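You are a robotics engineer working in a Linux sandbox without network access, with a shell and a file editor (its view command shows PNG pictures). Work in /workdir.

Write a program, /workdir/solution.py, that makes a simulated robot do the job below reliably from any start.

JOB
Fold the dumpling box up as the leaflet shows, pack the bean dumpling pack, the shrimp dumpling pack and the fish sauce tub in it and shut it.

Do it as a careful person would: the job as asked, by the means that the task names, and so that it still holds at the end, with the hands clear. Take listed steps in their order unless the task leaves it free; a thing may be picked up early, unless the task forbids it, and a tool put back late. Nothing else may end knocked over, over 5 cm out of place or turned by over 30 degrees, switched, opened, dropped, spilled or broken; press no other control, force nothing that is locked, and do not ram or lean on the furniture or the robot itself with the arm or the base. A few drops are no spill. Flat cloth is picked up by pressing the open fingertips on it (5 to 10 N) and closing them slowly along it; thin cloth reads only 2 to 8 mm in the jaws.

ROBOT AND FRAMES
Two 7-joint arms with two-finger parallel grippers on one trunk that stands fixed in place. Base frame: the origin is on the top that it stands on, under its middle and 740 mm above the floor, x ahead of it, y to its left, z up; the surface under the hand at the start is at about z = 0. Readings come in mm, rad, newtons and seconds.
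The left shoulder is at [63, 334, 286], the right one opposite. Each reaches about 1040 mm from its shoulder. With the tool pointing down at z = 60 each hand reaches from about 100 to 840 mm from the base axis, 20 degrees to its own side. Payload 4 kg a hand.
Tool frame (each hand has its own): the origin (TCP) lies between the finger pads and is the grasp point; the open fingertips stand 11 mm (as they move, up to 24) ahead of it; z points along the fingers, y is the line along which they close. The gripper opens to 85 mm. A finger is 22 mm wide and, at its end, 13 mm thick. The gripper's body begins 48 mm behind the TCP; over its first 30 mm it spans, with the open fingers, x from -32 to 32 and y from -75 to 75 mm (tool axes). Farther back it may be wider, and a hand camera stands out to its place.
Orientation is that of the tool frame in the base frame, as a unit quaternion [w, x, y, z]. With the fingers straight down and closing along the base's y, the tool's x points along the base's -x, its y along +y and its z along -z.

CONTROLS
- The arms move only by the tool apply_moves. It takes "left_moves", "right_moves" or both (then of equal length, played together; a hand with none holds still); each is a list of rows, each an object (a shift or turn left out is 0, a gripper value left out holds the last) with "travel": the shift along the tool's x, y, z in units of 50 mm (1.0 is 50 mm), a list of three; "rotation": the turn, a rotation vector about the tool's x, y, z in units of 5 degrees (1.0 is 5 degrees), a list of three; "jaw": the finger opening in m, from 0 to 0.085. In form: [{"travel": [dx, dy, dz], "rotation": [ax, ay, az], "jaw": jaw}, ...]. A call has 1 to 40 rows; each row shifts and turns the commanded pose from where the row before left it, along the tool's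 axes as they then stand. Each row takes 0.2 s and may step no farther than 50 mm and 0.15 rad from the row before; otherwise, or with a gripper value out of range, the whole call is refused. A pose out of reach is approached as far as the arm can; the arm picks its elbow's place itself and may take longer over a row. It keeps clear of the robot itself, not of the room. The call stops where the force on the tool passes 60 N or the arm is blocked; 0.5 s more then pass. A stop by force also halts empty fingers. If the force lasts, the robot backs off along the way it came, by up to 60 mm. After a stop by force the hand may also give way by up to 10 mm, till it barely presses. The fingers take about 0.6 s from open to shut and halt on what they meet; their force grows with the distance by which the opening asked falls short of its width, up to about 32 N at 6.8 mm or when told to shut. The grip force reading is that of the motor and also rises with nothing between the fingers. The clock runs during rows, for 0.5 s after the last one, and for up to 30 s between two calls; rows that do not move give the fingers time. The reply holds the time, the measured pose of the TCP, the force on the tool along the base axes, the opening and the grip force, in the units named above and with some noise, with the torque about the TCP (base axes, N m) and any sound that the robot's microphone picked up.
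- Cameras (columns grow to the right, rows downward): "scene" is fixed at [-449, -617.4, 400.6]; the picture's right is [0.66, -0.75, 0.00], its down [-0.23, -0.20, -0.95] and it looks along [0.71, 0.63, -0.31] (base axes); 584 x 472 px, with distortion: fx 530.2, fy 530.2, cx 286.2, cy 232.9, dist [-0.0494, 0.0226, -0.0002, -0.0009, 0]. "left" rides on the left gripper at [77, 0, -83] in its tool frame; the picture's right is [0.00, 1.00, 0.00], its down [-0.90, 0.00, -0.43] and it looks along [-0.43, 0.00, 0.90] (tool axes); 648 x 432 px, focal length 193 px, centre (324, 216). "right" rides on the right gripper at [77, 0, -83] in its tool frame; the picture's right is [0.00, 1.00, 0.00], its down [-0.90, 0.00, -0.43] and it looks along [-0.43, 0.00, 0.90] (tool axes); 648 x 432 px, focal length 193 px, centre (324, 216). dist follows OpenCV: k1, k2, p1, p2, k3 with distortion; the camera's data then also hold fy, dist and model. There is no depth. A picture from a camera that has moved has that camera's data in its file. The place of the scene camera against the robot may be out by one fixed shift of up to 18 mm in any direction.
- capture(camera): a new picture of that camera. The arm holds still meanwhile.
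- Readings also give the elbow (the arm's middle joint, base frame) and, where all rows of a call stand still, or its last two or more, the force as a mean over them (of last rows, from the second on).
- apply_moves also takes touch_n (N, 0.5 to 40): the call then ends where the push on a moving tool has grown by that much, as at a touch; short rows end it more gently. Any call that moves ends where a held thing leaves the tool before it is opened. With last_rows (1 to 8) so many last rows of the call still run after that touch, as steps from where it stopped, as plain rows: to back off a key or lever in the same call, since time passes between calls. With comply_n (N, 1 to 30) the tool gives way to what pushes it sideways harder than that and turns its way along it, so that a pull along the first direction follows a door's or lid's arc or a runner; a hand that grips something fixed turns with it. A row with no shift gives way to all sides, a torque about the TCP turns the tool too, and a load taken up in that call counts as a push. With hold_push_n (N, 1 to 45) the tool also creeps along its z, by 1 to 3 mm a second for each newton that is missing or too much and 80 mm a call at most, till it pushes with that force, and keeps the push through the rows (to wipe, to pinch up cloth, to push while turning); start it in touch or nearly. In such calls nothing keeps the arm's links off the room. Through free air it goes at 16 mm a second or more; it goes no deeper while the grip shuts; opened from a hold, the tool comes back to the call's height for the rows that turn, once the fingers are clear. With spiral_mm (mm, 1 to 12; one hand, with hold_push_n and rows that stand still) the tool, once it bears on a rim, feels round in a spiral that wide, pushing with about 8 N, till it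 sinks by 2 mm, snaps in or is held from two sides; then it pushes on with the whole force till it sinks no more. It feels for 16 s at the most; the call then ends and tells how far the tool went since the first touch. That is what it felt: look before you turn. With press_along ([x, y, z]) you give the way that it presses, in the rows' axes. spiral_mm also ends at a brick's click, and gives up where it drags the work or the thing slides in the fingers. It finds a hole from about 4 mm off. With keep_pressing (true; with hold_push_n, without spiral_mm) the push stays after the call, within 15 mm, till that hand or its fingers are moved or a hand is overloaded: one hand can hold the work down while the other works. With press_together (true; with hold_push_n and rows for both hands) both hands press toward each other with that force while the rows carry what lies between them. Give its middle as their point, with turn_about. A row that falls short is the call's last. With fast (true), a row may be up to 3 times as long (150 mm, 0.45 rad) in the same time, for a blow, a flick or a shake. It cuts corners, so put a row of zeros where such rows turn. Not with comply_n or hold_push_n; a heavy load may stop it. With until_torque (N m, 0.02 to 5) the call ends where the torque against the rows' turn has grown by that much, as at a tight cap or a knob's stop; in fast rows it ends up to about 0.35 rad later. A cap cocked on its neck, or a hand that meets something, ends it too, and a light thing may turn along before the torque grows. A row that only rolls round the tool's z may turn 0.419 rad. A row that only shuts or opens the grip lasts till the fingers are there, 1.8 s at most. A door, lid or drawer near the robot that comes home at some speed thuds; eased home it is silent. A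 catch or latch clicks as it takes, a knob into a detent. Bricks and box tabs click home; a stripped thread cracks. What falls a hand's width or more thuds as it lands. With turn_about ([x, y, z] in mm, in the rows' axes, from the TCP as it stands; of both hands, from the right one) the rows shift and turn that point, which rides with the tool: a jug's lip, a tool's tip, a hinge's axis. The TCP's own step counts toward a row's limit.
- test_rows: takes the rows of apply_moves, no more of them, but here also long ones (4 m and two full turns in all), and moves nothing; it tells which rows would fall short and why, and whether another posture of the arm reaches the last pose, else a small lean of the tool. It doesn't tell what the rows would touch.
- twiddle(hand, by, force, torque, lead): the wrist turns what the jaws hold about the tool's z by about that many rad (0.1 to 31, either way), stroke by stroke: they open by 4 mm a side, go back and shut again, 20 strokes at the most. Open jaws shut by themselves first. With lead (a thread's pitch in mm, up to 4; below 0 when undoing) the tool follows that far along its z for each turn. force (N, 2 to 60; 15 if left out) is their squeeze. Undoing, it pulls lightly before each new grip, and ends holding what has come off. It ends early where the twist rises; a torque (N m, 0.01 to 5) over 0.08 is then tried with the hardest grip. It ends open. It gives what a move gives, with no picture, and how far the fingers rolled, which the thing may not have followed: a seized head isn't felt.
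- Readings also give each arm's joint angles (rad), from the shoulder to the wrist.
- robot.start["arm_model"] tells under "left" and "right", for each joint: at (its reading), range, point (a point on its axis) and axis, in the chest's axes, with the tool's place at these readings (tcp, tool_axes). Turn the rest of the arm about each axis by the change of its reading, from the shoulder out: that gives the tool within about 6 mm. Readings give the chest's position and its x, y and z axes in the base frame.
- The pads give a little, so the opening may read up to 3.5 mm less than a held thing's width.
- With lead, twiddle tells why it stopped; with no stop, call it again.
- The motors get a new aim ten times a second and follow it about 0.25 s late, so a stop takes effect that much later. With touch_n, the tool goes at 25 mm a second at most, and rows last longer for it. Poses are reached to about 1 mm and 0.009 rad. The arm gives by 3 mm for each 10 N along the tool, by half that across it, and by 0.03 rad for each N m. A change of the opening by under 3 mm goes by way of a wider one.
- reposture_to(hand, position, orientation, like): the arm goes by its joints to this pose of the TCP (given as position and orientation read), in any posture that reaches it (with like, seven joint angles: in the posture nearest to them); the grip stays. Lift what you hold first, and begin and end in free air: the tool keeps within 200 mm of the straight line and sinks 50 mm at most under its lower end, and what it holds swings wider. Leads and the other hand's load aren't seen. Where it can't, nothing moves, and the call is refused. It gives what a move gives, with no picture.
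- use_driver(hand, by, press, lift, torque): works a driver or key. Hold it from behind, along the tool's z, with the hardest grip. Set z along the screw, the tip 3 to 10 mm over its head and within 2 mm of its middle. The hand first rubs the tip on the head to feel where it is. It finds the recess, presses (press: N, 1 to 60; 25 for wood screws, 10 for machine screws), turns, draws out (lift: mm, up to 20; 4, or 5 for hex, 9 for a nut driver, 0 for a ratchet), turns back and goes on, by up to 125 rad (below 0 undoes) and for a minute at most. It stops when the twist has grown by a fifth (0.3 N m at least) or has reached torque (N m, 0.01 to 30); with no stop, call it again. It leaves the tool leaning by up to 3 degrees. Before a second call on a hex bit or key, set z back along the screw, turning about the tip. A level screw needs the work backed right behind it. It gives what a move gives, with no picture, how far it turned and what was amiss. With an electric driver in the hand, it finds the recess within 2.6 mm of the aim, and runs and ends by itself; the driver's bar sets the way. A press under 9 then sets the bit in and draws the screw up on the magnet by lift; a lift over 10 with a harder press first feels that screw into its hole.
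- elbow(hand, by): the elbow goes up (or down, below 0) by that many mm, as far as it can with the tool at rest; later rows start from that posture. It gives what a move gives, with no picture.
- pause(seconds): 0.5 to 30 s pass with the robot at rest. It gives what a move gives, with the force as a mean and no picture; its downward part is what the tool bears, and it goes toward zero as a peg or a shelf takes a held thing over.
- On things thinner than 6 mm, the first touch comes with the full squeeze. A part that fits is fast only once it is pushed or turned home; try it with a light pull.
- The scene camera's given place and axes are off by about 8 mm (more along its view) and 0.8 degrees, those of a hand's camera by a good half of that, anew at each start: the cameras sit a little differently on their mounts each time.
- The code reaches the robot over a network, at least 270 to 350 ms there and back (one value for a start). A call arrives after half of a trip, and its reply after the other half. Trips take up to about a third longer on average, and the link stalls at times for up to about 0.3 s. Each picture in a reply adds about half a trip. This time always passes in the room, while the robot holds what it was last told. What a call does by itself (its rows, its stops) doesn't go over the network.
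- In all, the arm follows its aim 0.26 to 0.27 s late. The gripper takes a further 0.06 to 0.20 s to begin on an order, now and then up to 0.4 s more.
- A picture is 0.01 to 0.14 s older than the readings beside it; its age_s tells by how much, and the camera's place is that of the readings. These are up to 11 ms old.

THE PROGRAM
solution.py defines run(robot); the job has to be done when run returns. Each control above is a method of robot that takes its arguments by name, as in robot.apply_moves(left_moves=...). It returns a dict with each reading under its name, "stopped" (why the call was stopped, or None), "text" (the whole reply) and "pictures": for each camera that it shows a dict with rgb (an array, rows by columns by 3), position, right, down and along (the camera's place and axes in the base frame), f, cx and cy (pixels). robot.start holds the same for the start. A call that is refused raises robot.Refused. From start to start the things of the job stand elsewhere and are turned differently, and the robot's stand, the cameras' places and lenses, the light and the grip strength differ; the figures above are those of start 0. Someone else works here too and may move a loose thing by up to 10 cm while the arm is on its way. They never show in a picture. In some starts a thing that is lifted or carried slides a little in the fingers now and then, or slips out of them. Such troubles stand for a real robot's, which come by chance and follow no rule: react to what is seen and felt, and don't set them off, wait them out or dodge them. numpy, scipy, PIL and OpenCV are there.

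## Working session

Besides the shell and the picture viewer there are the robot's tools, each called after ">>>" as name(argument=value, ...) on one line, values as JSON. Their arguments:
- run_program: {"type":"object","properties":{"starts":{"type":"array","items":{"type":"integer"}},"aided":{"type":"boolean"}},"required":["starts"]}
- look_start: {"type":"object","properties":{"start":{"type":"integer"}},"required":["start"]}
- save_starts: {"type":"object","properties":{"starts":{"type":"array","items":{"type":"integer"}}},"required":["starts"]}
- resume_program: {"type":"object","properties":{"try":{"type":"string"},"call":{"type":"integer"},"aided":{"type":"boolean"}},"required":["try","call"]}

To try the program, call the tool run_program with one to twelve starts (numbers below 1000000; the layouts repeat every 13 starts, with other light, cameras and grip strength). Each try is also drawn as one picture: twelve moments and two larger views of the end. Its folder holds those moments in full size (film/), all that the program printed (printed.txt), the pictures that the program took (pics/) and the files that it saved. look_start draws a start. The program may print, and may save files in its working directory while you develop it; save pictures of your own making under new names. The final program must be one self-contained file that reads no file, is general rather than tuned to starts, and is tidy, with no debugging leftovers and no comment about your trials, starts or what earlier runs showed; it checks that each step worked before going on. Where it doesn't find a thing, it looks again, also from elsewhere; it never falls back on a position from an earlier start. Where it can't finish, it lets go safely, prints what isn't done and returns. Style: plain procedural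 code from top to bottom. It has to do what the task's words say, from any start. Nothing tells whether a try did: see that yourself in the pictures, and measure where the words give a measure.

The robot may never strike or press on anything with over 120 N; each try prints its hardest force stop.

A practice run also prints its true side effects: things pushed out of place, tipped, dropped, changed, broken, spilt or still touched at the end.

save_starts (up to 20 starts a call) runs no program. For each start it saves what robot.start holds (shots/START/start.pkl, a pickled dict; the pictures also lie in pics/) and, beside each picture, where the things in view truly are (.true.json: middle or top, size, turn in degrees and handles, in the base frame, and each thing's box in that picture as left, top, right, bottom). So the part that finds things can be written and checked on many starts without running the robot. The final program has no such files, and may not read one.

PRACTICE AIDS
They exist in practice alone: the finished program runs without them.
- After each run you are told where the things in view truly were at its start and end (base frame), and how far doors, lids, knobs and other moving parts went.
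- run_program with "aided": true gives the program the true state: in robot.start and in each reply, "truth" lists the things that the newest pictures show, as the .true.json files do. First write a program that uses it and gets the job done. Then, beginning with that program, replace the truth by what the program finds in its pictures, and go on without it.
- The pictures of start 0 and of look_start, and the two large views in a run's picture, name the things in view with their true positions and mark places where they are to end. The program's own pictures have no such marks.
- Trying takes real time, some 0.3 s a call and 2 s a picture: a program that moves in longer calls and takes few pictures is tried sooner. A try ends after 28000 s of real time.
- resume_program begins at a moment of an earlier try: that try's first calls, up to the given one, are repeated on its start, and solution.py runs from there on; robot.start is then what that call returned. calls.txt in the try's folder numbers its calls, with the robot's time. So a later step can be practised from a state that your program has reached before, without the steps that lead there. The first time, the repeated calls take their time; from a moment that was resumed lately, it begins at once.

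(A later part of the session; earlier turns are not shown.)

```bash
cd /workdir && for s in 1067 1060 1063; do echo "=== $s"; awk '/MARK.*crease_tuck/{f=1} f' runs/084_start$s/log.txt | cut -c1-230 | head -70; done
```

```text
=== 1067
MARK 360 crease_tuck_flap
#361 t936 crease_tuck_flap/slide_box bw=90 fw=90 lbe=90 lfe=90 liw=90 llw=100 low=90 lwt=90 rlw=96 B[360. 341.   1.] y0 t0 | l [-138.7   61.4   70.6] e[ 0.1 -0.3 -0.1] F[0.6 0.1 0.1] g1.7 
#362 t940 crease_tuck_flap/fake_go bw=90 fw=90 lbe=90 lfe=90 liw=90 llw=100 low=90 lwt=90 riw=91 rwt=89 B[360. 341.   1.] y0 t0 | r [ -19.9 -168.6  260.4] e[0.1 1.4 0.4] F[-0.5  0.4  0.6] g85.2 
#363 t942 crease_tuck_flap/fake_go bw=90 fw=90 lbe=90 lfe=90 liw=90 llw=100 low=90 lwt=90 rlw=96 B[360. 341.   1.] y0 t0 | r [ 45.8 -57.5 273.6] e[0.1 0.7 0.4] F[ 0.4  0.8 -0.1] g60.3 
#364 t944 crease_tuck_flap/fake_go bw=90 fw=90 lbe=90 lfe=90 liw=90 llw=100 low=90 lwt=90 rlw=96 B[360. 341.   1.] y0 t0 | r [ 64.  -28.1 224.5] e[ 0.6 -0.7 -0.4] F[ 0.1  0.5 -0.3] g60.3 
#365 t946 crease_tuck_flap/fake_go bw=84 fw=90 lbe=90 lfe=90 liw=90 llw=100 low=90 lwt=90 rlw=96 tf=21 B[361. 341.   1.] y0 t0 | r [ 60.6 -27.1 223.5] e[-0.4  0.3 -1.2] F[-1.3  0.1  0. ] g2.2 
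#366 t949 crease_tuck_flap/fake_go bw=84 fw=90 lbe=90 lfe=90 liw=90 llw=100 low=90 lwt=90 l=-1 rlw=96 tf=54 B[361. 341.   1.] y0 t0 | r [ 35.2 -27.5 208.4] e[ 0.9 -0.2 -0.6] F[-0.8 -0.1  0. ] g2.2 
#367 t952 crease_tuck_flap/slide_box bw=84 fw=90 lbe=90 lfe=90 liw=90 llw=100 low=90 lwt=90 rlw=96 tf=54 B[411. 341.   1.] y0 t0 | l [-3.4 61.  70.6] e[ 0.3 -0.1 -0.1] F[ 0.5 -0.5  0.3] g1.7 | r [ 84.2 -27.5 208.6] e[-0.1  0.  -0.
#368 t957 crease_tuck_flap/fake_go fw=90 lbe=90 lfe=90 liw=90 llw=100 low=90 lwt=90 rlw=96 rwt=89 tf=83 B[411. 341.   1.] y0 t0 | r [ 20.8 -27.7 184.4] e[-0.2 -0.4  0.4] F[-0.8  1.1  0.2] g2.2 
#369 t959 crease_tuck_flap/fake_go bw=84 fw=90 lbe=90 lfe=90 liw=90 llw=100 low=90 lwt=90 l=-1 rlw=96 tf=42 B[410. 341.   1.] y0 t0 | r [ 44.3 -27.  215.8] e[ 0.6  0.3 -1.2] F[ 0.4 -0.2  1.5] g2.2 
#370 t962 crease_tuck_flap/grip/fake_go bw=84 fw=90 lbe=90 lfe=90 liw=90 llw=100 low=90 lwt=90 l=-1 rlw=96 tf=42 B[411. 341.   1.] y0 t0 | r [ 44.2 -26.9 216.2] e[ 0.5  0.4 -0.8] F[ 0.1 -0.  -0.2] g29.9 
#371 t963 crease_tuck_flap/fake_go bw=84 fw=90 lbe=90 lfe=90 liw=90 llw=100 low=90 lwt=90 l=-1 rlw=96 tf=42 B[411. 341.   1.] y0 t0 | r [ 16.6 -56.4 255.8] e[ 0.1 -0.9  0.2] F[ 0.2  0.4 -0.3] g29.9 
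#372 t965 crease_tuck_flap/slide_box bw=88 fw=90 lbe=90 lfe=90 liw=90 llw=100 low=90 lwt=90 l=2 rlw=96 tf=42 B[444. 341.   1.] y0 t0 | l [-20.3  60.5  70.4] e[-1.7 -0.6 -0.2] F[-3.7  0.9  0.3] g1.7 
MARK 372 curl_tuck_flap
#373 t969 curl_tuck_flap/fake_go bw=88 fw=90 lbe=90 lfe=90 liw=90 llw=100 low=90 lwt=90 l=2 rlw=96 tf=42 B[444. 341.   1.] y0 t0 | r [ 26.3 -24.5 240.4] e[-8.9  5.5  8.7] F[-14.5  -0.2   7.6] g0.0 
#374 t971 curl_tuck_flap/fake_go bw=88 fw=90 lbe=90 lfe=90 liw=90 llw=100 low=90 lwt=90 l=2 rwt=89 tf=42 B[444. 341.   1.] y0 t0 | r [ 24.2 -24.7 274.4] e[-11.    5.3  -7.3] F[-14.6   0.7  -6.8] g0.0 
#375 t973 curl_tuck_flap/release_box/grip/fake_go bw=88 fw=90 lbe=90 lfe=90 liw=90 llw=100 low=90 lwt=90 l=2 rwt=89 tf=42 B[444. 341.   1.] y0 t0 | l [-53.7  60.8  70.5] e[-0.1 -0.4 -0.1] F[-0.6  0.1  0.2] g30.0 
#376 t975 curl_tuck_flap/release_box/fake_go bw=88 fw=90 lbe=90 lfe=90 liw=90 llw=100 low=90 lwt=90 l=2 rlw=96 tf=42 B[444. 341.   1.] y0 t0 | l [-54.2 112.8 144.6] e[-0.6  0.1  0.3] F[-0.3 -0.6 -0.5] g30.0 
FUMBLE curl3
#377 t976 curl_tuck_flap/fake_go bw=88 fw=90 lbe=90 lfe=90 liw=90 llw=100 low=90 lwt=90 l=2 rlw=96 tf=42 B[444. 341.   1.] y0 t0 | r [-29.9 -40.9 260.8] e[ 0.1 -0.9  0.8] F[-0.6  0.1 -0.2] g0.0 
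#378 t978 curl_tuck_flap/fake_go lbe=90 lfe=90 liw=90 llw=100 low=90 lwt=90 l=2 riw=91 rlw=96 rwt=89 tf=42 B[444. 341.   1.] y0 t0 | l [-40.1 191.5 221.3] e[-0.1  1.5  1.3] F[-0.2  0.1  0.6] g85.3 
#379 PIC curl_tuck_flap
  >> angle {'lid': 0, 'tuck flap': 120} [-1563. -1577. -1518. -1389. -1235. -1063.  -890.  -694.  -712.  -776.  -817.  -825.  -833.  -822.  -809.  -778.  -721.  -683.  -633.  -602.]
MARK 379 shut_lid
#380 t984 shut_lid/fake_go bw=88 fw=90 lbe=90 lfe=90 liw=90 llw=106 low=90 lwt=90 l=6 rlw=96 tf=62 B[441. 297.   1.] y-2 t0 | l [ 19.1  39.4 176.2] e[ 2.2  6.3 12.1] F[-4.   8.9 25.9] g0.0 
#381 t992 shut_lid fw=90 lbe=90 lfe=90 liw=90 llw=106 low=90 lwt=90 l=31 rlw=96 rwt=89 tf=44 B[443. 295.   2.] y0 t1 | l [-16.4  37.7 157.7] e[-6.9  4.6 12.9] F[-22.2   6.8  35.1] g0.0 | r [-61.4 -30.2 109.5] e[ 0.2 -0.3  0.8] F[-
#382 t995 shut_lid/fake_go fw=90 lbe=90 lfe=90 liw=90 llw=108 low=90 lwt=90 l=42 rlw=96 rwt=89 tf=26 B[443. 295.   2.] y0 t1 | l [-28.2  37.3 145.7] e[-7.3  4.2 16.1] F[-24.8   5.8  41.8] g0.0 
#383 t996 shut_lid/fake_go fw=90 lbe=90 lfe=90 liw=90 llw=107 low=90 lwt=90 l=48 rlw=96 rwt=89 tf=27 B[443. 295.   1.] y0 t1 | r [-122.5  -59.5  118.6] e[-0.9  0.2 -0.4] F[ 0.  -0.1 -0.1] g0.0 
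#384 t1000 shut_lid/fake_go fw=90 lbe=90 lfe=90 liw=90 llw=103 low=90 lwt=90 l=74 rlw=96 rwt=89 tf=5 B[443. 294.   1.] y0 t0 | l [-52.2  37.3  97. ] e[-21.1   4.1   0.5] F[-36.1  11.7  12.4] g0.0 
MARK 384 fault
#385 t1004 withdraw/grip/fake_go fw=90 lbe=90 lfe=90 liw=90 llw=102 low=90 lwt=90 l=61 rlw=96 rwt=89 tf=26 B[442. 280.   1.] y1 t0 | l [-56.6  37.2  97.7] e[-4.4 -0.1  0.7] F[0.1 0.3 0.2] g40.0 
#386 t1006 withdraw/fake_go fw=90 lbe=90 lfe=90 liw=90 llw=105 low=90 lwt=90 l=58 rlw=96 rwt=89 tf=28 B[444. 279.   1.] y0 t0 | l [-51.   36.3 102.2] e[ 4.9 -3.7 -2.3] F[-29.6   5.    5.7] g40.7 
#387 t1011 withdraw/fake_go fw=90 lfe=90 liw=90 llw=96 low=90 lwt=90 l=41 riw=91 rlw=96 rwt=89 tf=31 B[443. 279.   1.] y0 t0 | l [-51.2  56.8 196.3] e[19.  -3.8 -2.7] F[-0.2  0.   0.2] g40.1 
#388 t1013 withdraw/grip/fake_go fw=90 lfe=90 liw=90 llw=96 low=90 lwt=90 l=41 riw=91 rlw=96 rwt=89 tf=31 B[443. 279.   1.] y0 t0 | r [-122.   -59.5  118.2] e[ 0.   0.  -0.1] F[0.1 0.1 0.1] g40.0 
#389 t1015 withdraw/fake_go fw=90 lfe=90 liw=90 llw=96 low=90 lwt=90 l=41 riw=91 rlw=96 rwt=89 tf=31 B[443. 279.   1.] y0 t0 | r [-124.7  -62.9  126.2] e[ 0.2 -0.1  1.2] F[ 0.1  0.  -0.1] g40.0 
#390 t1020 withdraw/fake_go fw=90 lbe=90 lfe=90 liw=90 llw=96 low=90 lwt=90 l=41 rlw=96 rwt=89 tf=31 B[443. 279.   1.] y0 t0 | r [-146.9  -86.7  216.2] e[-0.5  0.9  0.5] F[ 0.2 -0.1 -0.1] g40.0 
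=== 1060
MARK 311 crease_tuck_flap
#312 t796 crease_tuck_flap/slide_box bw=90 fw=90 lbe=90 lfe=90 liw=91 llw=96 low=90 lwt=89 rlw=97 B[359. 341.   2.] y0 t1 | l [-139.1   61.3   71.3] e[ 0.2 -0.1  1. ] F[-0.   0.2 -1. ] g1.8 
#313 t800 crease_tuck_flap bw=90 fw=90 lbe=90 lfe=90 liw=91 llw=96 low=90 lwt=89 riw=92 rwt=87 B[359. 341.   2.] y0 t1 | r [ -19.6 -169.5  260.1] e[0.4 0.5 0.1] F[0.6 0.2 0.1] g85.3 
#314 t802 crease_tuck_flap bw=90 fw=90 lbe=90 lfe=90 liw=91 llw=96 low=90 lwt=89 rlw=97 B[359. 341.   2.] y0 t1 | r [ 44.9 -58.2 268.7] e[-1.   0.1 -4.5] F[0.8 0.7 0.3] g59.9 
#315 t804 crease_tuck_flap bw=90 fw=90 lbe=90 lfe=90 liw=90 llw=96 low=90 lwt=89 rlw=97 B[360. 341.   2.] y0 t1 | r [ 65.1 -27.8 221.7] e[ 1.6 -0.4 -3.2] F[ 0.2  0.3 -0.2] g59.9 
#316 t807 crease_tuck_flap bw=84 fw=90 lbe=90 lfe=90 liw=90 llw=96 low=90 lwt=89 l=-1 rlw=96 tf=21 B[361. 341.   3.] y0 t0 | r [ 60.8 -26.9 224.5] e[-0.3  0.5 -0.2] F[-1.3  0.1  0.1] g2.0 
#317 t809 crease_tuck_flap bw=84 fw=90 lbe=90 lfe=90 liw=90 llw=96 low=90 lwt=89 rlw=96 tf=53 B[362. 341.   4.] y0 t1 | r [ 33.6 -27.3 212.4] e[-0.8  0.1  3.4] F[-1.4  0.5  0. ] g2.0 
#318 t811 crease_tuck_flap/slide_box bw=84 fw=90 lbe=90 lfe=90 liw=90 llw=96 low=90 lwt=89 rlw=96 tf=52 B[414. 342.   3.] y0 t1 | l [-2.3 62.2 70.6] e[ 1.9  0.8 -0.1] F[ 1.2 -1.3  1.1] g2.4 | r [ 83.4 -26.4 211.1] e[-1.   0.9  2.1
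#319 t817 crease_tuck_flap fw=90 lbe=90 lfe=90 liw=90 llw=96 low=90 lwt=89 rlw=96 rwt=87 tf=82 B[413. 342.   3.] y0 t1 | r [ 20.9 -26.9 186.8] e[-0.2  0.5  2.8] F[-1.   2.5  0.2] g2.0 
#320 t819 crease_tuck_flap bw=84 fw=90 lbe=90 lfe=90 liw=90 llw=96 low=90 lwt=89 rlw=96 tf=41 B[413. 342.   2.] y0 t1 | r [ 43.2 -27.  218.5] e[-0.6  0.4  1.5] F[ 0.6  1.5 -0.1] g2.0 
#321 t822 crease_tuck_flap/grip bw=84 fw=90 lbe=90 lfe=90 liw=90 llw=96 low=90 lwt=89 l=-1 rlw=96 tf=41 B[412. 343.   1.] y0 t0 | r [ 43.1 -26.6 218.6] e[-0.7  0.8  1.6] F[ 0.   0.1 -0.2] g29.9 
#322 t824 crease_tuck_flap bw=84 fw=90 lbe=90 lfe=90 liw=90 llw=96 low=90 lwt=89 l=-1 rlw=96 tf=41 B[412. 342.   1.] y0 t0 | r [ 17.7 -57.6 254.8] e[ 0.9 -1.9 -0.8] F[-0.4 -0.1 -0.1] g29.9 
#323 t826 crease_tuck_flap/slide_box bw=90 fw=90 lbe=90 lfe=90 liw=90 llw=96 low=90 lwt=89 l=2 rlw=96 tf=41 B[445. 343.   2.] y0 t1 | l [-18.9  63.3  72. ] e[0.3 1.9 1.3] F[-3.4  0.7 -1.8] g2.0 
MARK 323 curl_tuck_flap
#324 t830 curl_tuck_flap bw=90 fw=90 lbe=90 lfe=90 liw=90 llw=96 low=90 lwt=89 l=2 rlw=96 tf=41 B[445. 343.   2.] y0 t1 | r [ 26.5 -24.6 238.6] e[-8.8  5.5  6.9] F[-13.1  -1.4   5.8] g0.0 
#325 t832 curl_tuck_flap bw=90 fw=90 lbe=90 lfe=90 liw=90 llw=96 low=90 lwt=89 l=18 rlw=96 tf=65 B[445. 343.   2.] y0 t1 | r [-13.4 -30.  201.2] e[-0.5 -0.1  2.2] F[0.4 0.5 0.9] g0.0 
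#326 t835 curl_tuck_flap/release_box/grip bw=90 fw=90 lbe=90 lfe=90 liw=90 llw=105 low=90 lwt=89 l=17 rlw=96 tf=65 B[446. 343.   1.] y0 t0 | l [-53.   62.5  72.7] e[1.2 1.1 2. ] F[-0.3  0.1 -0.5] g29.8 
#327 t836 curl_tuck_flap/release_box fw=90 lbe=90 lfe=90 liw=90 llw=96 low=90 lwt=89 l=17 rlw=96 rwt=87 tf=65 B[446. 343.   1.] y0 t0 | l [-53.2 113.8 145. ] e[ 0.5  0.4 -0.2] F[-1.   0.2 -0.4] g29.8 
#328 t840 curl_tuck_flap fw=90 lfe=90 liw=90 llw=96 low=90 lwt=89 l=46 riw=92 rlw=96 rwt=87 tf=109 B[446. 343.   1.] y0 t0 | r [-49.5 -29.2 144.7] e[-1.3  0.7  2.9] F[-2.6 -0.4  2.8] g0.0 
#329 t842 curl_tuck_flap bw=90 fw=90 llw=96 lwt=89 l=46 rbe=90 riw=92 rlw=96 row=90 rwt=87 tf=109 B[446. 343.   1.] y0 t0 | l [-40.6 189.  219. ] e[-0.6 -1.  -1. ] F[0.3 0.2 0.9] g85.4 
#330 PIC curl_tuck_flap
  >> angle {'lid': 50, 'tuck flap': 110} [-5594. -5473. -5334. -5149. -4934. -4717. -4459. -4215. -3984. -4079. -4165. -4220. -4246. -4240. -4231. -4195. -4146. -4097. -4037. -3981.]
MARK 330 shut_lid
#331 t849 shut_lid bw=90 fw=90 liw=90 llw=96 lwt=89 l=46 riw=92 rlw=96 row=90 rwt=87 tf=111 B[446. 343.   1.] y0 t0 | l [ 14.6  31.  163. ] e[-2.2 -2.1 -1.1] F[ 0.1 -0.3 -0.7] g0.1 
#332 t852 shut_lid fw=90 liw=90 llw=96 low=90 lwt=89 l=64 riw=92 rlw=96 row=90 rwt=87 tf=113 B[446. 343.   1.] y0 t0 | l [ -7.6  33.4 144.7] e[ 2.   0.3 -0.1] F[ 0.   0.1 -0.2] g0.1 | r [-61.6 -30.7 111.7] e[-0.1 -0.8  3. ] F[-2.5
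#333 t855 shut_lid fw=90 lfe=90 liw=90 llw=96 lwt=89 l=66 riw=92 rlw=96 row=90 rwt=87 tf=113 B[445. 342.   1.] y0 t0 | l [-19.5  32.8 130.3] e[ 1.5 -0.3  0.7] F[ 2.3 -0.6  2.1] g0.1 
#334 t856 shut_lid bw=90 fw=90 lbe=90 lfe=90 liw=90 llw=96 low=90 lwt=89 l=67 rlw=96 tf=105 B[445. 342.   1.] y0 t0 | r [-120.   -60.5  122.6] e[ 1.5 -0.6  3.9] F[-0.1 -0.3  1.1] g0.0 
#335 t860 shut_lid bw=90 fw=90 lbe=90 lfe=90 liw=90 llw=96 low=90 lwt=89 l=90 rwt=87 tf=89 B[445. 343.   1.] y1 t0 | l [-31.1  33.5  96.2] e[ 0.   0.4 -0.3] F[0.  0.1 0.6] g0.1 
#336 t862 shut_lid bw=90 fw=90 lbe=90 lfe=90 liw=90 llw=96 low=90 lwt=89 l=90 rwt=87 tf=89 B[445. 343.   1.] y1 t0 | l [-29.3  32.6 113. ] e[-0.1 -0.5 -0.6] F[-0.3  0.4  0.1] g0.1 
#337 t863 shut_lid fw=90 lfe=90 liw=90 llw=96 lwt=89 l=90 riw=92 rlw=96 row=90 rwt=87 tf=89 B[445. 343.   1.] y1 t0 | l [-48.1  58.  177.7] e[0.  1.3 1. ] F[-0.1 -0.2  0.6] g0.1 
#338 t865 shut_lid bw=90 fw=90 lbe=90 lfe=90 liw=90 llw=96 low=90 lwt=89 l=90 rwt=87 tf=89 B[445. 343.   1.] y1 t0 | r [-146.5 -188.7  243.3] e[3.5 1.3 3.3] F[-0.7  0.6 -0.5] g0.0 
#339 t869 shut_lid/look_at_box/find_box bw=90 fw=90 lbe=90 lfe=90 liw=90 llw=96 low=90 lwt=89 l=90 rwt=87 tf=89 B[445. 343.   1.] y1 t0 | l [-80.5  59.5 240.3] e[ 0.5 -0.5  0.3] F[0.3 0.4 0.1] g85.3 
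#340 PIC shut_lid/look_at_box/find_box
  >> box [444.5 344.8   0.5]
  >> angle {'lid': 90} [-1655. -1520. -1347. -1280. -1280. -1204. -1088.  -909.  -719.  -488.  -242.   -42.     0.]
=== 1063
MARK 307 crease_tuck_flap
#308 t804 crease_tuck_flap/slide_box bw=90 fw=90 lbe=90 lfe=90 liw=88 llw=100 low=90 lwt=91 rlw=97 B[360. 342.   1.] y0 t0 | l [-139.1   61.6   70.9] e[-0.5 -0.1  0.1] F[-0.1  0.5  0.6] g2.0 
#309 t808 crease_tuck_flap/fake_go bw=90 fw=90 lbe=90 lfe=90 liw=88 llw=100 low=90 lwt=91 riw=91 rwt=89 B[360. 342.   1.] y0 t0 | r [ -19.3 -169.2  261. ] e[0.7 0.8 1. ] F[ 1.1  0.2 -0.1] g85.0 
#310 t810 crease_tuck_flap/fake_go bw=90 fw=90 lbe=90 lfe=90 liw=88 llw=100 low=90 lwt=91 rlw=97 B[360. 342.   1.] y0 t0 | r [ 46.  -58.6 273. ] e[-0.1 -0.2 -0.2] F[ 0.4  0.7 -0.4] g60.4 
#311 t812 crease_tuck_flap/fake_go bw=90 fw=90 lbe=90 lfe=90 liw=88 llw=100 low=90 lwt=91 rlw=97 B[360. 342.   1.] y0 t0 | r [ 64.4 -27.2 223.4] e[ 0.9  0.2 -1.5] F[ 0.3  0.8 -0.1] g60.4 
#312 t814 crease_tuck_flap/fake_go bw=84 fw=90 lbe=90 lfe=90 liw=88 llw=100 low=90 lwt=91 l=-2 rlw=97 tf=21 B[362. 342.   2.] y0 t1 | r [ 60.8 -26.9 223.2] e[-0.4  0.5 -1.5] F[-1.4  0.1 -0.1] g2.0 
#313 t817 crease_tuck_flap/fake_go bw=84 fw=90 lbe=90 lfe=90 liw=88 llw=100 low=90 lwt=91 rlw=97 tf=53 B[362. 343.   2.] y0 t1 | r [ 33.9 -27.  209.4] e[-0.5  0.4  0.4] F[-1.5 -0.5  0.5] g2.0 
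#314 t819 crease_tuck_flap/slide_box bw=84 fw=90 lbe=90 lfe=90 liw=88 llw=100 low=90 lwt=91 l=-1 rlw=97 tf=54 B[412. 342.   2.] y0 t1 | l [-3.5 62.1 71. ] e[ 0.3 -0.2  0.1] F[1.2 0.2 0.3] g2.0 | r [ 84.2 -26.8 209.6] e[-0.2  0.4  
#315 t824 crease_tuck_flap/fake_go fw=90 lbe=90 lfe=90 liw=88 llw=100 low=90 lwt=91 rlw=97 rwt=89 tf=83 B[411. 342.   1.] y0 t0 | r [ 20.3 -27.8 184.5] e[-0.9 -0.4  0.5] F[-0.9  1.5 -0.1] g2.0 
#316 t827 crease_tuck_flap/fake_go bw=84 fw=90 lbe=90 lfe=90 liw=88 llw=100 low=90 lwt=91 rlw=97 tf=41 B[412. 342.   2.] y0 t1 | r [ 43.1 -27.4 216.8] e[-0.7  0.  -0.2] F[-0.4  1.9  0. ] g2.0 
#317 t830 crease_tuck_flap/grip/fake_go bw=84 fw=90 lbe=90 lfe=90 liw=88 llw=100 low=90 lwt=91 l=-1 rlw=97 tf=41 B[411. 343.   1.] y0 t0 | r [ 43.7 -28.2 217.4] e[-0.1 -0.8  0.4] F[-0.   0.2 -0.3] g30.2 
#318 t832 crease_tuck_flap/fake_go bw=84 fw=90 lbe=89 lfe=90 liw=88 llw=100 low=90 lwt=91 l=-1 rlw=97 tf=41 B[411. 342.   1.] y0 t0 | r [ 16.7 -55.  255.3] e[-0.2  0.8 -0.3] F[-0.1  0.   0.9] g30.2 
#319 t834 crease_tuck_flap/slide_box bw=89 fw=90 lbe=90 lfe=90 liw=88 llw=100 low=90 lwt=91 l=2 rlw=97 tf=41 B[445. 342.   1.] y0 t0 | l [-19.9  61.8  70.9] e[-1.2 -0.3 -0. ] F[-3.5  0.7  1.1] g2.0 
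MARK 319 curl_tuck_flap
#320 t838 curl_tuck_flap/fake_go bw=89 fw=90 lbe=90 lfe=90 liw=88 llw=100 low=90 lwt=91 l=2 rlw=97 tf=41 B[445. 342.   1.] y0 t0 | r [ 26.2 -24.1 239.2] e[-9.1  6.   7.5] F[-14.3   0.3   7.5] g0.0 
#321 t841 curl_tuck_flap/fake_go bw=90 fw=90 lbe=90 lfe=90 liw=88 llw=100 low=90 lwt=91 l=18 rlw=97 tf=67 B[445. 342.   1.] y0 t0 | r [-13.2 -29.7 199.7] e[-0.3  0.2  0.7] F[-0.1  0.1  1.2] g0.0 
#322 t843 curl_tuck_flap/release_box/grip/fake_go bw=90 fw=90 lbe=90 lfe=90 liw=88 llw=103 low=90 lwt=91 l=18 rlw=97 tf=68 B[445. 342.   1.] y0 t0 | l [-54.1  61.9  71. ] e[-0.4 -0.1  0.1] F[-0.3  0.1  0.2] g29.9 
#323 t845 curl_tuck_flap/release_box/fake_go fw=90 lbe=90 lfe=90 liw=88 llw=100 low=90 lwt=91 l=18 rlw=97 rwt=89 tf=68 B[445. 342.   1.] y0 t0 | l [-54.4 114.2 143.9] e[-0.5  0.6 -0.8] F[ 0.7 -0.6  0.3] g29.9 
FUMBLE curl1
#324 t852 curl_tuck_flap/fake_go fw=90 lfe=90 liw=88 llw=100 low=90 lwt=91 l=23 riw=91 rlw=97 rwt=89 tf=113 B[445. 342.   1.] y0 t0 | r [-48.3 -30.9 142.1] e[-0.1 -1.   0.3] F[-1.5  0.   1.1] g0.0 
#325 t854 curl_tuck_flap/fake_go bw=90 fw=90 llw=100 lwt=91 l=23 rbe=90 riw=91 rlw=97 row=90 rwt=89 tf=113 B[445. 342.   1.] y0 t0 | l [-39.9 190.8 221.5] e[0.1 0.8 1.5] F[0.1 0.2 0.7] g85.1 
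#326 PIC curl_tuck_flap
  >> angle {'lid': 25, 'tuck flap': 115} [-5317. -5233. -5084. -4887. -4655. -4422. -4165. -3910. -3653. -3754. -3845. -3902. -3919. -3923. -3899. -3869. -3826. -3748. -3691. -3640.]
MARK 326 shut_lid
#327 t860 shut_lid/fake_go fw=90 liw=88 llw=100 lwt=91 l=31 rfe=90 riw=91 rlw=97 row=90 rwt=89 tf=112 B[445. 342.   1.] y0 t0 | l [ 16.5  33.1 164. ] e[-0.4 -0.  -0.1] F[1.1 0.4 0.2] g0.1 
#328 t863 shut_lid fw=90 liw=88 llw=100 lwt=91 l=54 rfe=90 riw=91 rlw=97 row=90 rwt=89 tf=113 B[444. 341.   1.] y1 t0 | l [ -9.4  32.1 144.1] e[ 0.2 -1.  -0.7] F[0.  0.2 0.1] g0.1 | r [-61.8 -30.3 109. ] e[-0.3 -0.4  0.3] F[-1.2  
#329 t866 shut_lid/fake_go fw=90 liw=88 llw=100 low=90 lwt=91 l=66 rfe=90 riw=91 rlw=97 rwt=89 tf=113 B[443. 342.   1.] y1 t0 | l [-20.   33.2 129.6] e[1.  0.1 0. ] F[3.1 0.1 3.2] g0.1 
#330 t868 shut_lid/fake_go bw=90 fw=90 lbe=90 lfe=90 liw=88 llw=100 low=90 lwt=91 l=67 rlw=97 tf=105 B[443. 342.   1.] y2 t0 | r [-121.2  -61.2  118.4] e[ 0.3 -0.8 -0.4] F[ 0.   0.  -0.2] g0.0 
#331 t872 shut_lid/fake_go bw=90 fw=90 lbe=90 lfe=90 liw=88 llw=100 low=90 lwt=91 l=91 rwt=89 tf=88 B[443. 342.   1.] y2 t0 | l [-30.4  33.   95.2] e[ 0.7 -0.1 -1.3] F[0.1 0.2 0.4] g0.1 
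#332 t873 shut_lid/fake_go bw=90 fw=90 lbe=90 lfe=90 liw=88 llw=100 low=90 lwt=91 l=91 rfe=90 tf=88 B[443. 342.   1.] y2 t0 | l [-29.1  33.4 113.4] e[ 0.1  0.3 -0.2] F[-0.1 -0.2  0.9] g0.1 
#333 t876 shut_lid/fake_go fw=90 lfe=90 liw=88 llw=100 lwt=91 l=91 rfe=90 riw=91 rlw=97 rwt=89 tf=88 B[443. 342.   1.] y2 t0 | l [-46.6  56.8 176.4] e[ 1.5  0.  -0.3] F[-0.3 -0.5 -0.1] g0.1 
#334 t878 shut_lid/fake_go bw=90 fw=90 lbe=90 lfe=90 liw=88 llw=100 low=90 lwt=91 l=91 rwt=89 tf=88 B[443. 342.   1.] y2 t0 | r [-150.2 -188.8  240.8] e[-0.2  1.2  0.8] F[0.  0.  0.2] g0.0 
#335 t882 shut_lid/look_at_box/find_box/fake_go bw=90 fw=90 lbe=90 lfe=90 liw=88 llw=100 low=90 lwt=91 l=91 rwt=89 tf=88 B[443. 342.   1.] y2 t0 | l [-80.4  59.2 239.6] e[ 0.8 -0.4 -0.4] F[-0.3 -0.   0.2] g85.4 
#336 PIC shut_lid/look_at_box/find_box
  >> box [443.2 343.2   1.6]
  >> angle {'lid': 90} [-1869. -1687. -1526. -1549. -1531. -1412. -1251. -1065.  -832.  -567.  -303.   -70.     0.]
```

```bash
cd /workdir && cat src/z_dev.py && cat src/y_run.py && diff tmp/src_082/f_shut.py src/f_shut.py
```

```text
import pickle, inspect, os
np.set_printoptions(precision=1, suppress=True, linewidth=200)
DEV = {'n': 0, 'truth': {}, 'jaw': {'left': 85, 'right': 85}}
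def log(*a): open('log.txt', 'a').write(' '.join(map(str, a)) + '\n')
def where(): return '/'.join(f.function for f in inspect.stack()[::-1] if f.filename == inspect.stack()[0].filename and f.function not in ('run', 'where', 'trace_call', 'call', 'move', 'go', 'shift', 'trace_picture', 'look', 'check_way', 'do_job', '<module>', '<listcomp>'))
def true_state(r):
    T = {t['name'].replace('dumpling box ', ''): t for t in r.get('truth') or []}
    DEV['truth'].update(T); b = T.get('dumpling box')
    ab = lambda n: ''.join(w[0] for w in n.split())
    return ' '.join('%s=%.0f' % (ab(n), t['now']) for n, t in sorted(T.items()) if abs(t.get('now', 0)) > 1) + (' B%s y%.0f t%.0f' % (np.array(b['centre']), wrap(b['yaw'] + 90), b['tilt']) if b else '')
def note(r): return [l[:110] for l in r['text'].split('\n') if not l.startswith(('left_', 'right_', 'chest', 'clock', 'left joints', 'right joints', 'hardest', 'stops so'))] or ''
def trace_call(control):
    r = STATE['reply']; DEV['n'] += 1; out = []
    for h, p in DEV.pop('moving', {}).items():
        m = measured(h); j = np.degrees(r[h + '_joint angles']); d = SIGN[h] * (180 - j[6] - j[0] + j[2] - j[4] * cos(j[5])) - p[3]
        if abs(d) > 50 and not r['stopped']: log('SPIN', h, d, j)
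        out.append('| %s %s e%s F%s g%.1f' % (h[0], np.r_[turn(-BOX[2]) @ (m[:2] - BOX[:2]), m[2]], (m - p)[:3], force(h), gap(h)) + (' ELB%s' % vec(*r[h + '_elbow']) if r[h + '_elbow'][0] > STATE.get('wall', 450) - 130 else ''))
    log('#%d t%.0f' % (DEV['n'], r['clock']), where(), true_state(r), *out, note(r))
def trace_picture(r):
    DEV['n'] += 1; true_state(r); its = [(n[:4], t['centre'], t['yaw'], t.get('tilt')) for t in r.get('truth') or [] for n in [t['name']] if n in ITEMS and 'pack' in where()]
    pickle.dump((r, dict(FOLDS), BOX.copy(), MOUNT.copy(), where()), open('p%03d.pkl' % DEV['n'], 'wb'))
    log('#%d PIC' % DEV['n'], where(), *its)
def check_way(ways, poses, jaw):
    DEV['moving'] = dict(zip(ways, poses[-1]))
    for h, way in zip(ways, poses.transpose(1, 0, 2)):
        d = np.array([wrist_from_shoulder(h, p)[0] for p in way]); x = max(backed(p, 310)[0] for p in way); wall = STATE.get('wall', 450)
        if x > wall - 80 or d.min() < 262 or d.max() > 730: log('WRIST', where(), h, way[-1], 'x %.0f d %.0f..%.0f' % (x, d.min(), d.max()))
def trace(*a): log('  >>', *a)
def mark(name):
    keep = {k: v for k, v in STATE.items() if k not in ('robot', 'reply')}; keep['packed'] = list(PACKED); keep['seen'] = dict(SEEN)
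    pickle.dump((keep, dict(AIM), BOX.copy(), dict(FOLDS), MOUNT.copy()), open('state_%03d.pkl' % DEV['n'], 'wb')); log('MARK', DEV['n'], name)
def restore(robot, path):
    keep, aim, box, folds, mount = pickle.loads(path)
    PACKED[:] = keep.pop('packed', []); SEEN.update(keep.pop('seen', {}))
    STATE.update(keep, robot=robot, reply=robot.start, clicks=0); AIM.update(aim); BOX[:] = box; FOLDS.update(folds); MOUNT[:] = mount
    if 'left_position' not in robot.start: call('pause', seconds=0.5)
def fumble(kind):
    done = set()
    if kind.startswith(('pivot', 'curl')):
        real_go = go; n = [0]
        def fake_go(hand, way, **o):
            if kind[0] == 'p' and 'turn_back_wall' in where() and o.get('step') == 10:
                n[0] += 1
                if n[0] == int(kind[-1]):
                    log('FUMBLE pivot'); real_go(hand, way[:len(way) // 2], **o); real_go(hand, AIM[hand], jaw=7, rest=3); real_go(hand, AIM[hand], jaw=0, rest=4); return real_go(hand, way[len(way) // 2:], **o)
            if kind[0] == 'c' and 'curl_tuck' in where() and hand == 'right' and 'c' not in done and o.get('step') in (6, 8):
                if o['step'] == 6: done.add('c'); log('FUMBLE', kind)
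                if kind == 'curl3': return real_go(hand, moved(AIM[hand], z=50) if o['step'] == 8 else at(-30, -40, 260, 0, -15, -25))
                if o['step'] == 6 and kind == 'curl1': return real_go(hand, [way[0], moved(way[0], x=-45), moved(way[-1], x=-35), way[-1]], **o)
                if o['step'] == 6: return real_go(hand, way + [moved(way[-1], x=-50), way[-1]], **o)
            return real_go(hand, way, **o)
        globals()['go'] = fake_go
    elif kind == 'side':
        real_pack = pack_item
        def fake_pack(N):
            if 'tub' in N:
                go('left', vec(STATE['wall'] - 130, BOX[1] - 175, 230, 320, 0, 0)); find_item(N, 0); p = SEEN[N] * [1, 1, 0]; log('FUMBLE side')
                g = grasp_pose(p, 0, 0, 33, 44); e = vec(195, -140, 36, *grasp_pose(p, 0, 180, -54, 44)[3:])
                go('left', [hub(0), backed(g, 100), backed(g, 30)], jaw=85); go('left', g, step=5, touch_n=4); grip('left', 36); shift('left', z=80)
                go('left', [hub(0), hub(180), moved(e, z=40)]); go('left', moved(e, z=-10), step=5, touch_n=2); grip('left', 60); go('left', backed(AIM['left'], 40)); shift('left', z=50); go('left', hub(180, 240))
            real_pack(N)
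        globals()['pack_item'] = fake_pack
    elif kind == 'flat':
        real = raise_side_wall
        def fake(hand, extra=0):
            if hand in done: return real(hand, extra)
            done.add(hand); s = SIGN[hand]; log('FUMBLE', kind)
            go(hand, [at(-100, s * 160, 130, AIM[hand][3]), at(-100, s * 160, 130, FORWARD[hand]), astride(hand, 110, 100, 0)], jaw=0)
        globals()['raise_side_wall'] = fake
    else:
        real = roll_inner_wall
        def fake(hand):
            if hand in done: return real(hand)
            done.add(hand); log('FUMBLE', kind)
            if kind == 'half': go(hand, [moved(AIM[hand], z=14)] + [astride(hand, v, z, 0) for v, z in ((85, 114), (65, 100), (61, 88), (64, 77))], step=10)
            return False
        globals()['roll_inner_wall'] = fake
def drops(*F):
    while F and isinstance(F[0], str): fumble(F[0]); F = F[1:]
    F = list(F); real = set_down
    def fake(place, level, over, lean, width):
        f = F.pop(0) if F and place[0] > 300 else None
        if f is None: return real(place, level, over, lean, width)
        end = moved(grasp_pose(place, level, 0, lean, width), z=85 - level)
        if isinstance(f, tuple):
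            here = AIM['left'].copy(); way = [moved(here, z=-45), vec(190, 85, 75, 255, 0, 0)]
            go('left', way + [vec(*f, 0, 0)]); log('DROP', f); grip('left', width + 6); go('left', way[::-1] + [here]); return
        go('left', AIM['left'] + f * (end - AIM['left'])); log('DROP', f); grip('left', width + 6); go('left', end)
    globals()['set_down'] = fake
def fine():
    real = go
    def fake(hand, way, **o):
        if 'curl_tuck' in where() and isinstance(way, list) and o.get('step') in (6, 8):
            for w in way: real(hand, w, **{**o, 'rest': 0})
            return True
        return real(hand, way, **o)
    globals()['go'] = fake


# ---------------------------------------------------------------- the job

def withdraw():
    """Lowers an item that is still held, opens the jaws and draws both hands back."""
    for hand in SIGN:
        try:
            AIM[hand] = measured(hand)
            if gap(hand) > 35 and STATE['reply'][hand + '_grasp_force'] > 15:
                shift(hand, z=20 - AIM[hand][2], step=5, touch_n=3)
            grip(hand, min(gap(hand) + 40, 85))
            go(hand, backed(AIM[hand], 8), step=4)
            go(hand, moved(backed(AIM[hand], 60), z=40), step=10, touch_n=10)
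        except (RuntimeError, STATE['robot'].Refused):
            print(f'The {hand} hand could not be drawn back.')


def run(robot):
    STATE.update(robot=robot, reply=robot.start, clicks=0)
    plan = [('find the blank and bring it to the wall', [get_ready, find_blank, feel_wall, clear_blank, drag_blank]),
            ('raise the back and front walls', [crease_back_ears, raise_back_wall, raise_front_wall, fold_front_ears]),
            ('lock the side walls', [fold_sides]),
            ('pack the three items', [pack_items]),
            ('shut the lid', [crease_wings, crease_tuck_flap, curl_tuck_flap, shut_lid])]
    for number, (_, steps) in enumerate(plan):
        try:
            for step in steps:
                mark(step.__name__)  #DEV
                step()
        except (RuntimeError, robot.Refused) as fault:
            print(f'Stopped: {fault}. Not done:', '; '.join(name for name, _ in plan[number:]))
            mark('fault')  #DEV
            withdraw()
            return
    print('The box is folded, packed and shut.')
76c76
<     return touching(lid_spot(-20, lid, 104.5, tuck, 38) + off * normal, normal, 0, np.interp(lid + tuck, [20, 98], [-12, -22]), -25)
---
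>     return touching(lid_spot(-20, lid, 104.5, tuck, 36) + off * normal, normal, 0, np.interp(lid + tuck, [20, 98], [-12, -22]), -25)
80c80
<     """Pinches the tuck flap and bends it forward, not so far that it loses the spring that will hold the lid."""
---
>     """Pinches the tuck flap and bends it nearly square, so that a finger can then curl it without the lid giving way."""
82c82
<         frame = rotation(0, 7 - tuck if tilt is None else tilt, 0) @ axes(vec(0, 0, 0, -90, 0, -28))
---
>         frame = rotation(0, 7 - tuck if tilt is None else tilt, 0) @ axes(vec(0, 0, 0, -90, 0, -31))
94,95c94,97
<     go('right', [pinching(tuck) for tuck in range(25, 66, 5)], step=10)
<     go('right', [pinching(tuck) for tuck in (50, 40, 28)], rest=0)
---
>     go('right', [pinching(tuck) for tuck in range(25, 56, 5)], step=10, rest=0)
>     slide_box(35, 'left', 'right')
>     go('right', [pinching(tuck) for tuck in range(60, 86, 5)], step=10)
>     go('right', [pinching(tuck) for tuck in (70, 55, 42)], rest=0)
97c99,100
<     go('right', pinching(28, 55), rest=0)
---
>     go('right', pinching(42, 55), rest=0)
>     slide_box(0, 'left')
108,114c111,119
<     shapes = [{'lid': lid, 'tuck flap': tuck} for lid in range(-10, 61, 5) for tuck in range(20, 121, 10)]
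<     for bend in ([(12, 39), (21, 52)], [(4, 52)], [(4, 60)]):
<         go('right', [moved(on_tuck(-11, 31, 12), -10, -10, 45), on_tuck(-11, 31, 12)], jaw=0)
<         go('right', [on_tuck(*angles) for angles in [(-7, 29), *bend, (22, 75)]], step=8)
<         slide_box(0, 'left', 'right')
<         release_box('left')
<         go('right', [round_hinge(112, 44), round_hinge(100, 42), round_hinge(98, 36), round_hinge(97, 30)], step=6)
---
>     shapes = [{'lid': lid, 'tuck flap': tuck} for lid in range(-10, 61, 5) for tuck in range(20, 121, 5)]
>     lid, tuck = 0, 44
>     for attempt in range(3):
>         go('right', [moved(on_tuck(lid, tuck, 4), z=45), on_tuck(lid, tuck, 4)], jaw=0)
>         go('right', [on_tuck(lid + 3, tuck + 12), on_tuck(max(lid + 3, 12), 80)], step=8)
>         if not attempt:
>             release_box('left')
>         go('right', [round_hinge(radius, min(elevation, 68 - lid))
>                      for radius, elevation in ((112, 48), (101, 42), (98, 36), (97, 30))], step=6)
119,120c124
<         steady_box('left', 35)
<         slide_box(85, 'left')
---
>         lid, tuck = best_folds(look(), shapes).values()
```

```bash
cd /workdir && cat src/a_head.py src/b_motion.py
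```

```text
"""Folds the dumpling box, packs it and shuts it.

The wall behind the table serves as a third hand: the box is folded against it.
Lengths are in mm and angles in degrees. A hand's pose is [x, y, z, spin, lean x, lean y]: spin is the turn about
the upright (0: camera toward -x) and the lean is that of the wrist. Places on the box are (u, v, z), from the
middle of its floor, with u toward the lid and v to the left.
"""
import cv2
import numpy as np
from scipy.ndimage import map_coordinates
from scipy.optimize import least_squares
from scipy.spatial.transform import Rotation

SIGN = {'left': 1, 'right': -1}
OTHER = {'left': 'right', 'right': 'left'}
FORWARD = {'left': 360, 'right': 0}  # the spin at which a hand's camera looks toward the wall
ITEMS = {'bean dumpling pack': (70, 54), 'shrimp dumpling pack': (70, 54), 'fish sauce tub': (44, 44)}
ITEM_HEIGHT = 18
CARRY = 60           # the height at which items are carried, so that one that slips does not fall far
PITCH = 2.0          # the grid on which the table is searched for items
DOWN = np.diag([-1.0, 1.0, -1.0])
SHOULDER = np.array([60.0, 330.0, 286.0])
LEAFLET = (225, 70)  # its stand keeps within this distance of the wall, and to the right of this y
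TABLE_EDGE = -70     # the x at which the table begins
TIP = 24             # how far the shut fingertips stand ahead of the tool's point

STATE = {}           # the robot, its last reply, the clicks heard and the wall's x
AIM = {}             # each hand's commanded pose
BOX = np.zeros(3)    # the box's x, y and turn
FOLDS = {}           # the angle of each panel that has been folded
SEEN = {}            # where each item that is still to be packed was last seen
PACKED = []          # the items that are in the box
MOUNT = np.zeros(6)  # how the left camera is off its given place and axes


def vec(*values):
    return np.array(values, float)


def sin(angle):
    return np.sin(np.radians(angle))


def cos(angle):
    return np.cos(np.radians(angle))


def turn(angle):
    return np.array([[cos(angle), -sin(angle)], [sin(angle), cos(angle)]])


def rotation(*vector):
    return Rotation.from_rotvec(np.radians(vector)).as_matrix()


def wrap(angle, period=360):
    return (angle + period / 2) % period - period / 2


def require(condition, fault):
    if not condition:
        raise RuntimeError(fault)


# ---------------------------------------------------------------- arms

def axes(pose):
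    return rotation(-pose[5], pose[4], 0) @ rotation(0, 0, pose[3]) @ DOWN


def pose_of(position, frame, near_spin):
    up = -frame[:, 2]
    slope = np.hypot(up[0], up[1])
    lean = up[:2] / max(slope, 1e-9) * np.degrees(np.arctan2(slope, up[2]))
    level = rotation(lean[1], -lean[0], 0) @ frame @ DOWN
    return np.r_[position, near_spin + wrap(np.degrees(np.arctan2(level[1, 0], level[0, 0])) - near_spin), lean]


def backed(pose, distance):
    """The pose drawn back along the fingers."""
    return np.r_[pose[:3] - distance * axes(pose)[:, 2], pose[3:]]


def moved(pose, x=0, y=0, z=0):
    return pose + vec(x, y, z, 0, 0, 0)


def at(u, v, z, spin=0, lean_u=0, lean_v=0, place=BOX):
    """The pose that has the tool's point at this spot of the box, or of another place."""
    return np.r_[place[:2] + turn(place[2]) @ [u, v], z, spin + place[2], turn(place[2]) @ [lean_u, lean_v]]


def tip_length(jaw):
    """The fingertips come forward as the jaws shut."""
    return TIP - 13 * (jaw / 85) ** 2.3


def tip_at(*spot, jaw=0, place=BOX):
    return backed(at(*spot, place=place), tip_length(jaw))


def touching(spot, normal, *attitude):
    """The pose in which the shut fingertips lie on a face of the box that has this outward normal."""
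    reach = abs(normal @ axes(vec(0, 0, 0, *attitude))[:, :2]) @ [11, 13]
    return tip_at(*spot + reach * normal, *attitude)


def wrist_from_shoulder(hand, pose):
    """How far the wrist is from the shoulder, and in which direction."""
    x, y, z = backed(pose, 310)[:3] - SHOULDER * [1, SIGN[hand], 1]
    return np.linalg.norm([x, y, z]), np.degrees(np.arctan2(y, x))


def call(control, **arguments):
    STATE['reply'] = getattr(STATE['robot'], control)(**arguments)
    STATE['clicks'] += STATE['reply']['text'].count('click')
    trace_call(control)  #DEV
    return STATE['reply']


def measured(hand):
    w, x, y, z = STATE['reply'][hand + '_orientation']
    joints = np.degrees(STATE['reply'][hand + '_joint angles'])
    near_spin = SIGN[hand] * (180 - joints[0] + joints[2] - joints[4] * cos(joints[5]) - joints[6])
    return pose_of(STATE['reply'][hand + '_position'], Rotation.from_quat([x, y, z, w]).as_matrix(), near_spin)


def force(hand):
    return vec(*(STATE['reply'].get(hand + '_mean force') or STATE['reply'][hand + '_wrist_force']))


def gap(hand):
    return STATE['reply'][hand + '_finger_gap']


def row(start, end):
    frame = axes(start)
    return {'travel': (frame.T @ (end[:3] - start[:3]) / 50).tolist(),
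            'rotation': (Rotation.from_matrix(frame.T @ axes(end)).as_rotvec(degrees=True) / 5).tolist()}


def in_steps(ways, step, rest):
    """Cuts the hands' ways into equally many short steps, and adds some that stand still."""
    corners = np.stack([np.vstack([AIM[hand], way]) for hand, way in ways.items()], 1)
    poses = []
    for start, end in zip(corners, corners[1:]):
        length, angle = np.linalg.norm((end - start).reshape(-1, 2, 3), axis=2).max(0)
        poses += list(np.linspace(start, end, 1 + int(np.ceil(max(length / step, angle / 8, 1))))[1:])
    return np.array(poses + poses[-1:] * rest)


def move(ways, jaw=None, step=40, rest=2, **options):
    """Takes one hand or both along their ways. Gives False where a touch that was asked for ended the move."""
    poses = in_steps(ways, step, rest)
    check_way(ways, poses, jaw)  #DEV
    while len(poses):
        rows = {}
        for hand, way in zip(ways, poses[:40].transpose(1, 0, 2)):
            rows[hand + '_moves'] = [row(start, end) for start, end in zip([AIM[hand], *way], way)]
            if jaw is not None:
                rows[hand + '_moves'][0]['jaw'] = jaw / 1000
        reply = call('apply_moves', **rows, **options)
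        if not reply['stopped'] and 'out of reach' not in reply['text']:
            AIM.update(zip(ways, poses[:40][-1]))
            poses = poses[40:]
            continue
        AIM.update({hand: measured(hand) for hand in ways})
        if 'held thing' not in str(reply['stopped']):
            require(reply['stopped'] and options, 'an arm could not go its way')
            return False
        nearest = np.argmin(np.linalg.norm(poses[:40] - [AIM[hand] for hand in ways], axis=(1, 2)))
        poses = in_steps(dict(zip(ways, poses[nearest:].transpose(1, 0, 2))), step, 0)
    for hand in ways:
        if rest > 1 and np.linalg.norm(force(hand)) < 1.5:
            AIM[hand] = moved(AIM[hand], *0.4 * (measured(hand) - AIM[hand])[:3])
    return True


def go(hand, way, **options):
    return move({hand: way}, **options)


def shift(hand, x=0, y=0, z=0, **options):
    return go(hand, moved(AIM[hand], x, y, z), **options)


def grip(hand, jaw):
    go(hand, AIM[hand], jaw=jaw, rest=4)


def reachable(hand, way):
    """Whether the hand can go that way without meeting the robot itself."""
    way = [*np.linspace(AIM[hand], way[0], 4), *way[1:]]
    rows = [row(start, end) for start, end in zip(way, way[1:])]
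    return 'fall short' not in STATE['robot'].test_rows(**{hand + '_moves': rows})['text']


def take_posture(hand, pose):
    """Goes to the pose with the elbow up and the wrist's roll at the pose's spin."""
    heading = wrist_from_shoulder(hand, pose)[1]
    like = np.radians([-SIGN[hand] * heading, 23, 0, 103, 0, 52, 180 - SIGN[hand] * (pose[3] - heading)])
    x, y, z, w = Rotation.from_matrix(axes(pose)).as_quat()
    reply = call('reposture_to', hand=hand, position=pose[:3].tolist(), orientation=[w, x, y, z], like=like.tolist())
    require(not reply['stopped'], 'an arm could not take its working posture')
    AIM[hand] = pose


def bear(hand, direction, newtons, first=0, most=10):
    """Goes on in that direction till the hand pushes with about that force, and gives the force."""
    direction = vec(*direction)
    stiffness = 3.0 if direction[2] else 1.7
    step, gone = first, 0
    for _ in range(6):
        shift(hand, *direction * step, step=5, rest=3)
        gone += step
        push = -force(hand) @ direction
        if abs(push - newtons) < 0.5 + 0.2 * newtons or gone >= most:
            break
        step = min(np.clip((newtons - push) / stiffness, -4, 4) + 0.7 * (push < 0.8), most - gone)
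    return push


def press(hand, pose, newtons):
    """Sets the fingertips on the card and presses it to the table."""
    go(hand, moved(pose, z=14))
    go(hand, pose, step=6, rest=0)
    require(bear(hand, (0, 0, -1), newtons, newtons / 3, 14) > newtons / 3, 'the fingers found nothing to press on')


def look(hand='left'):
    reply = STATE['robot'].capture(camera=hand)
    trace_picture(reply)  #DEV
    return make_view(reply['pictures'][hand], hand)
```

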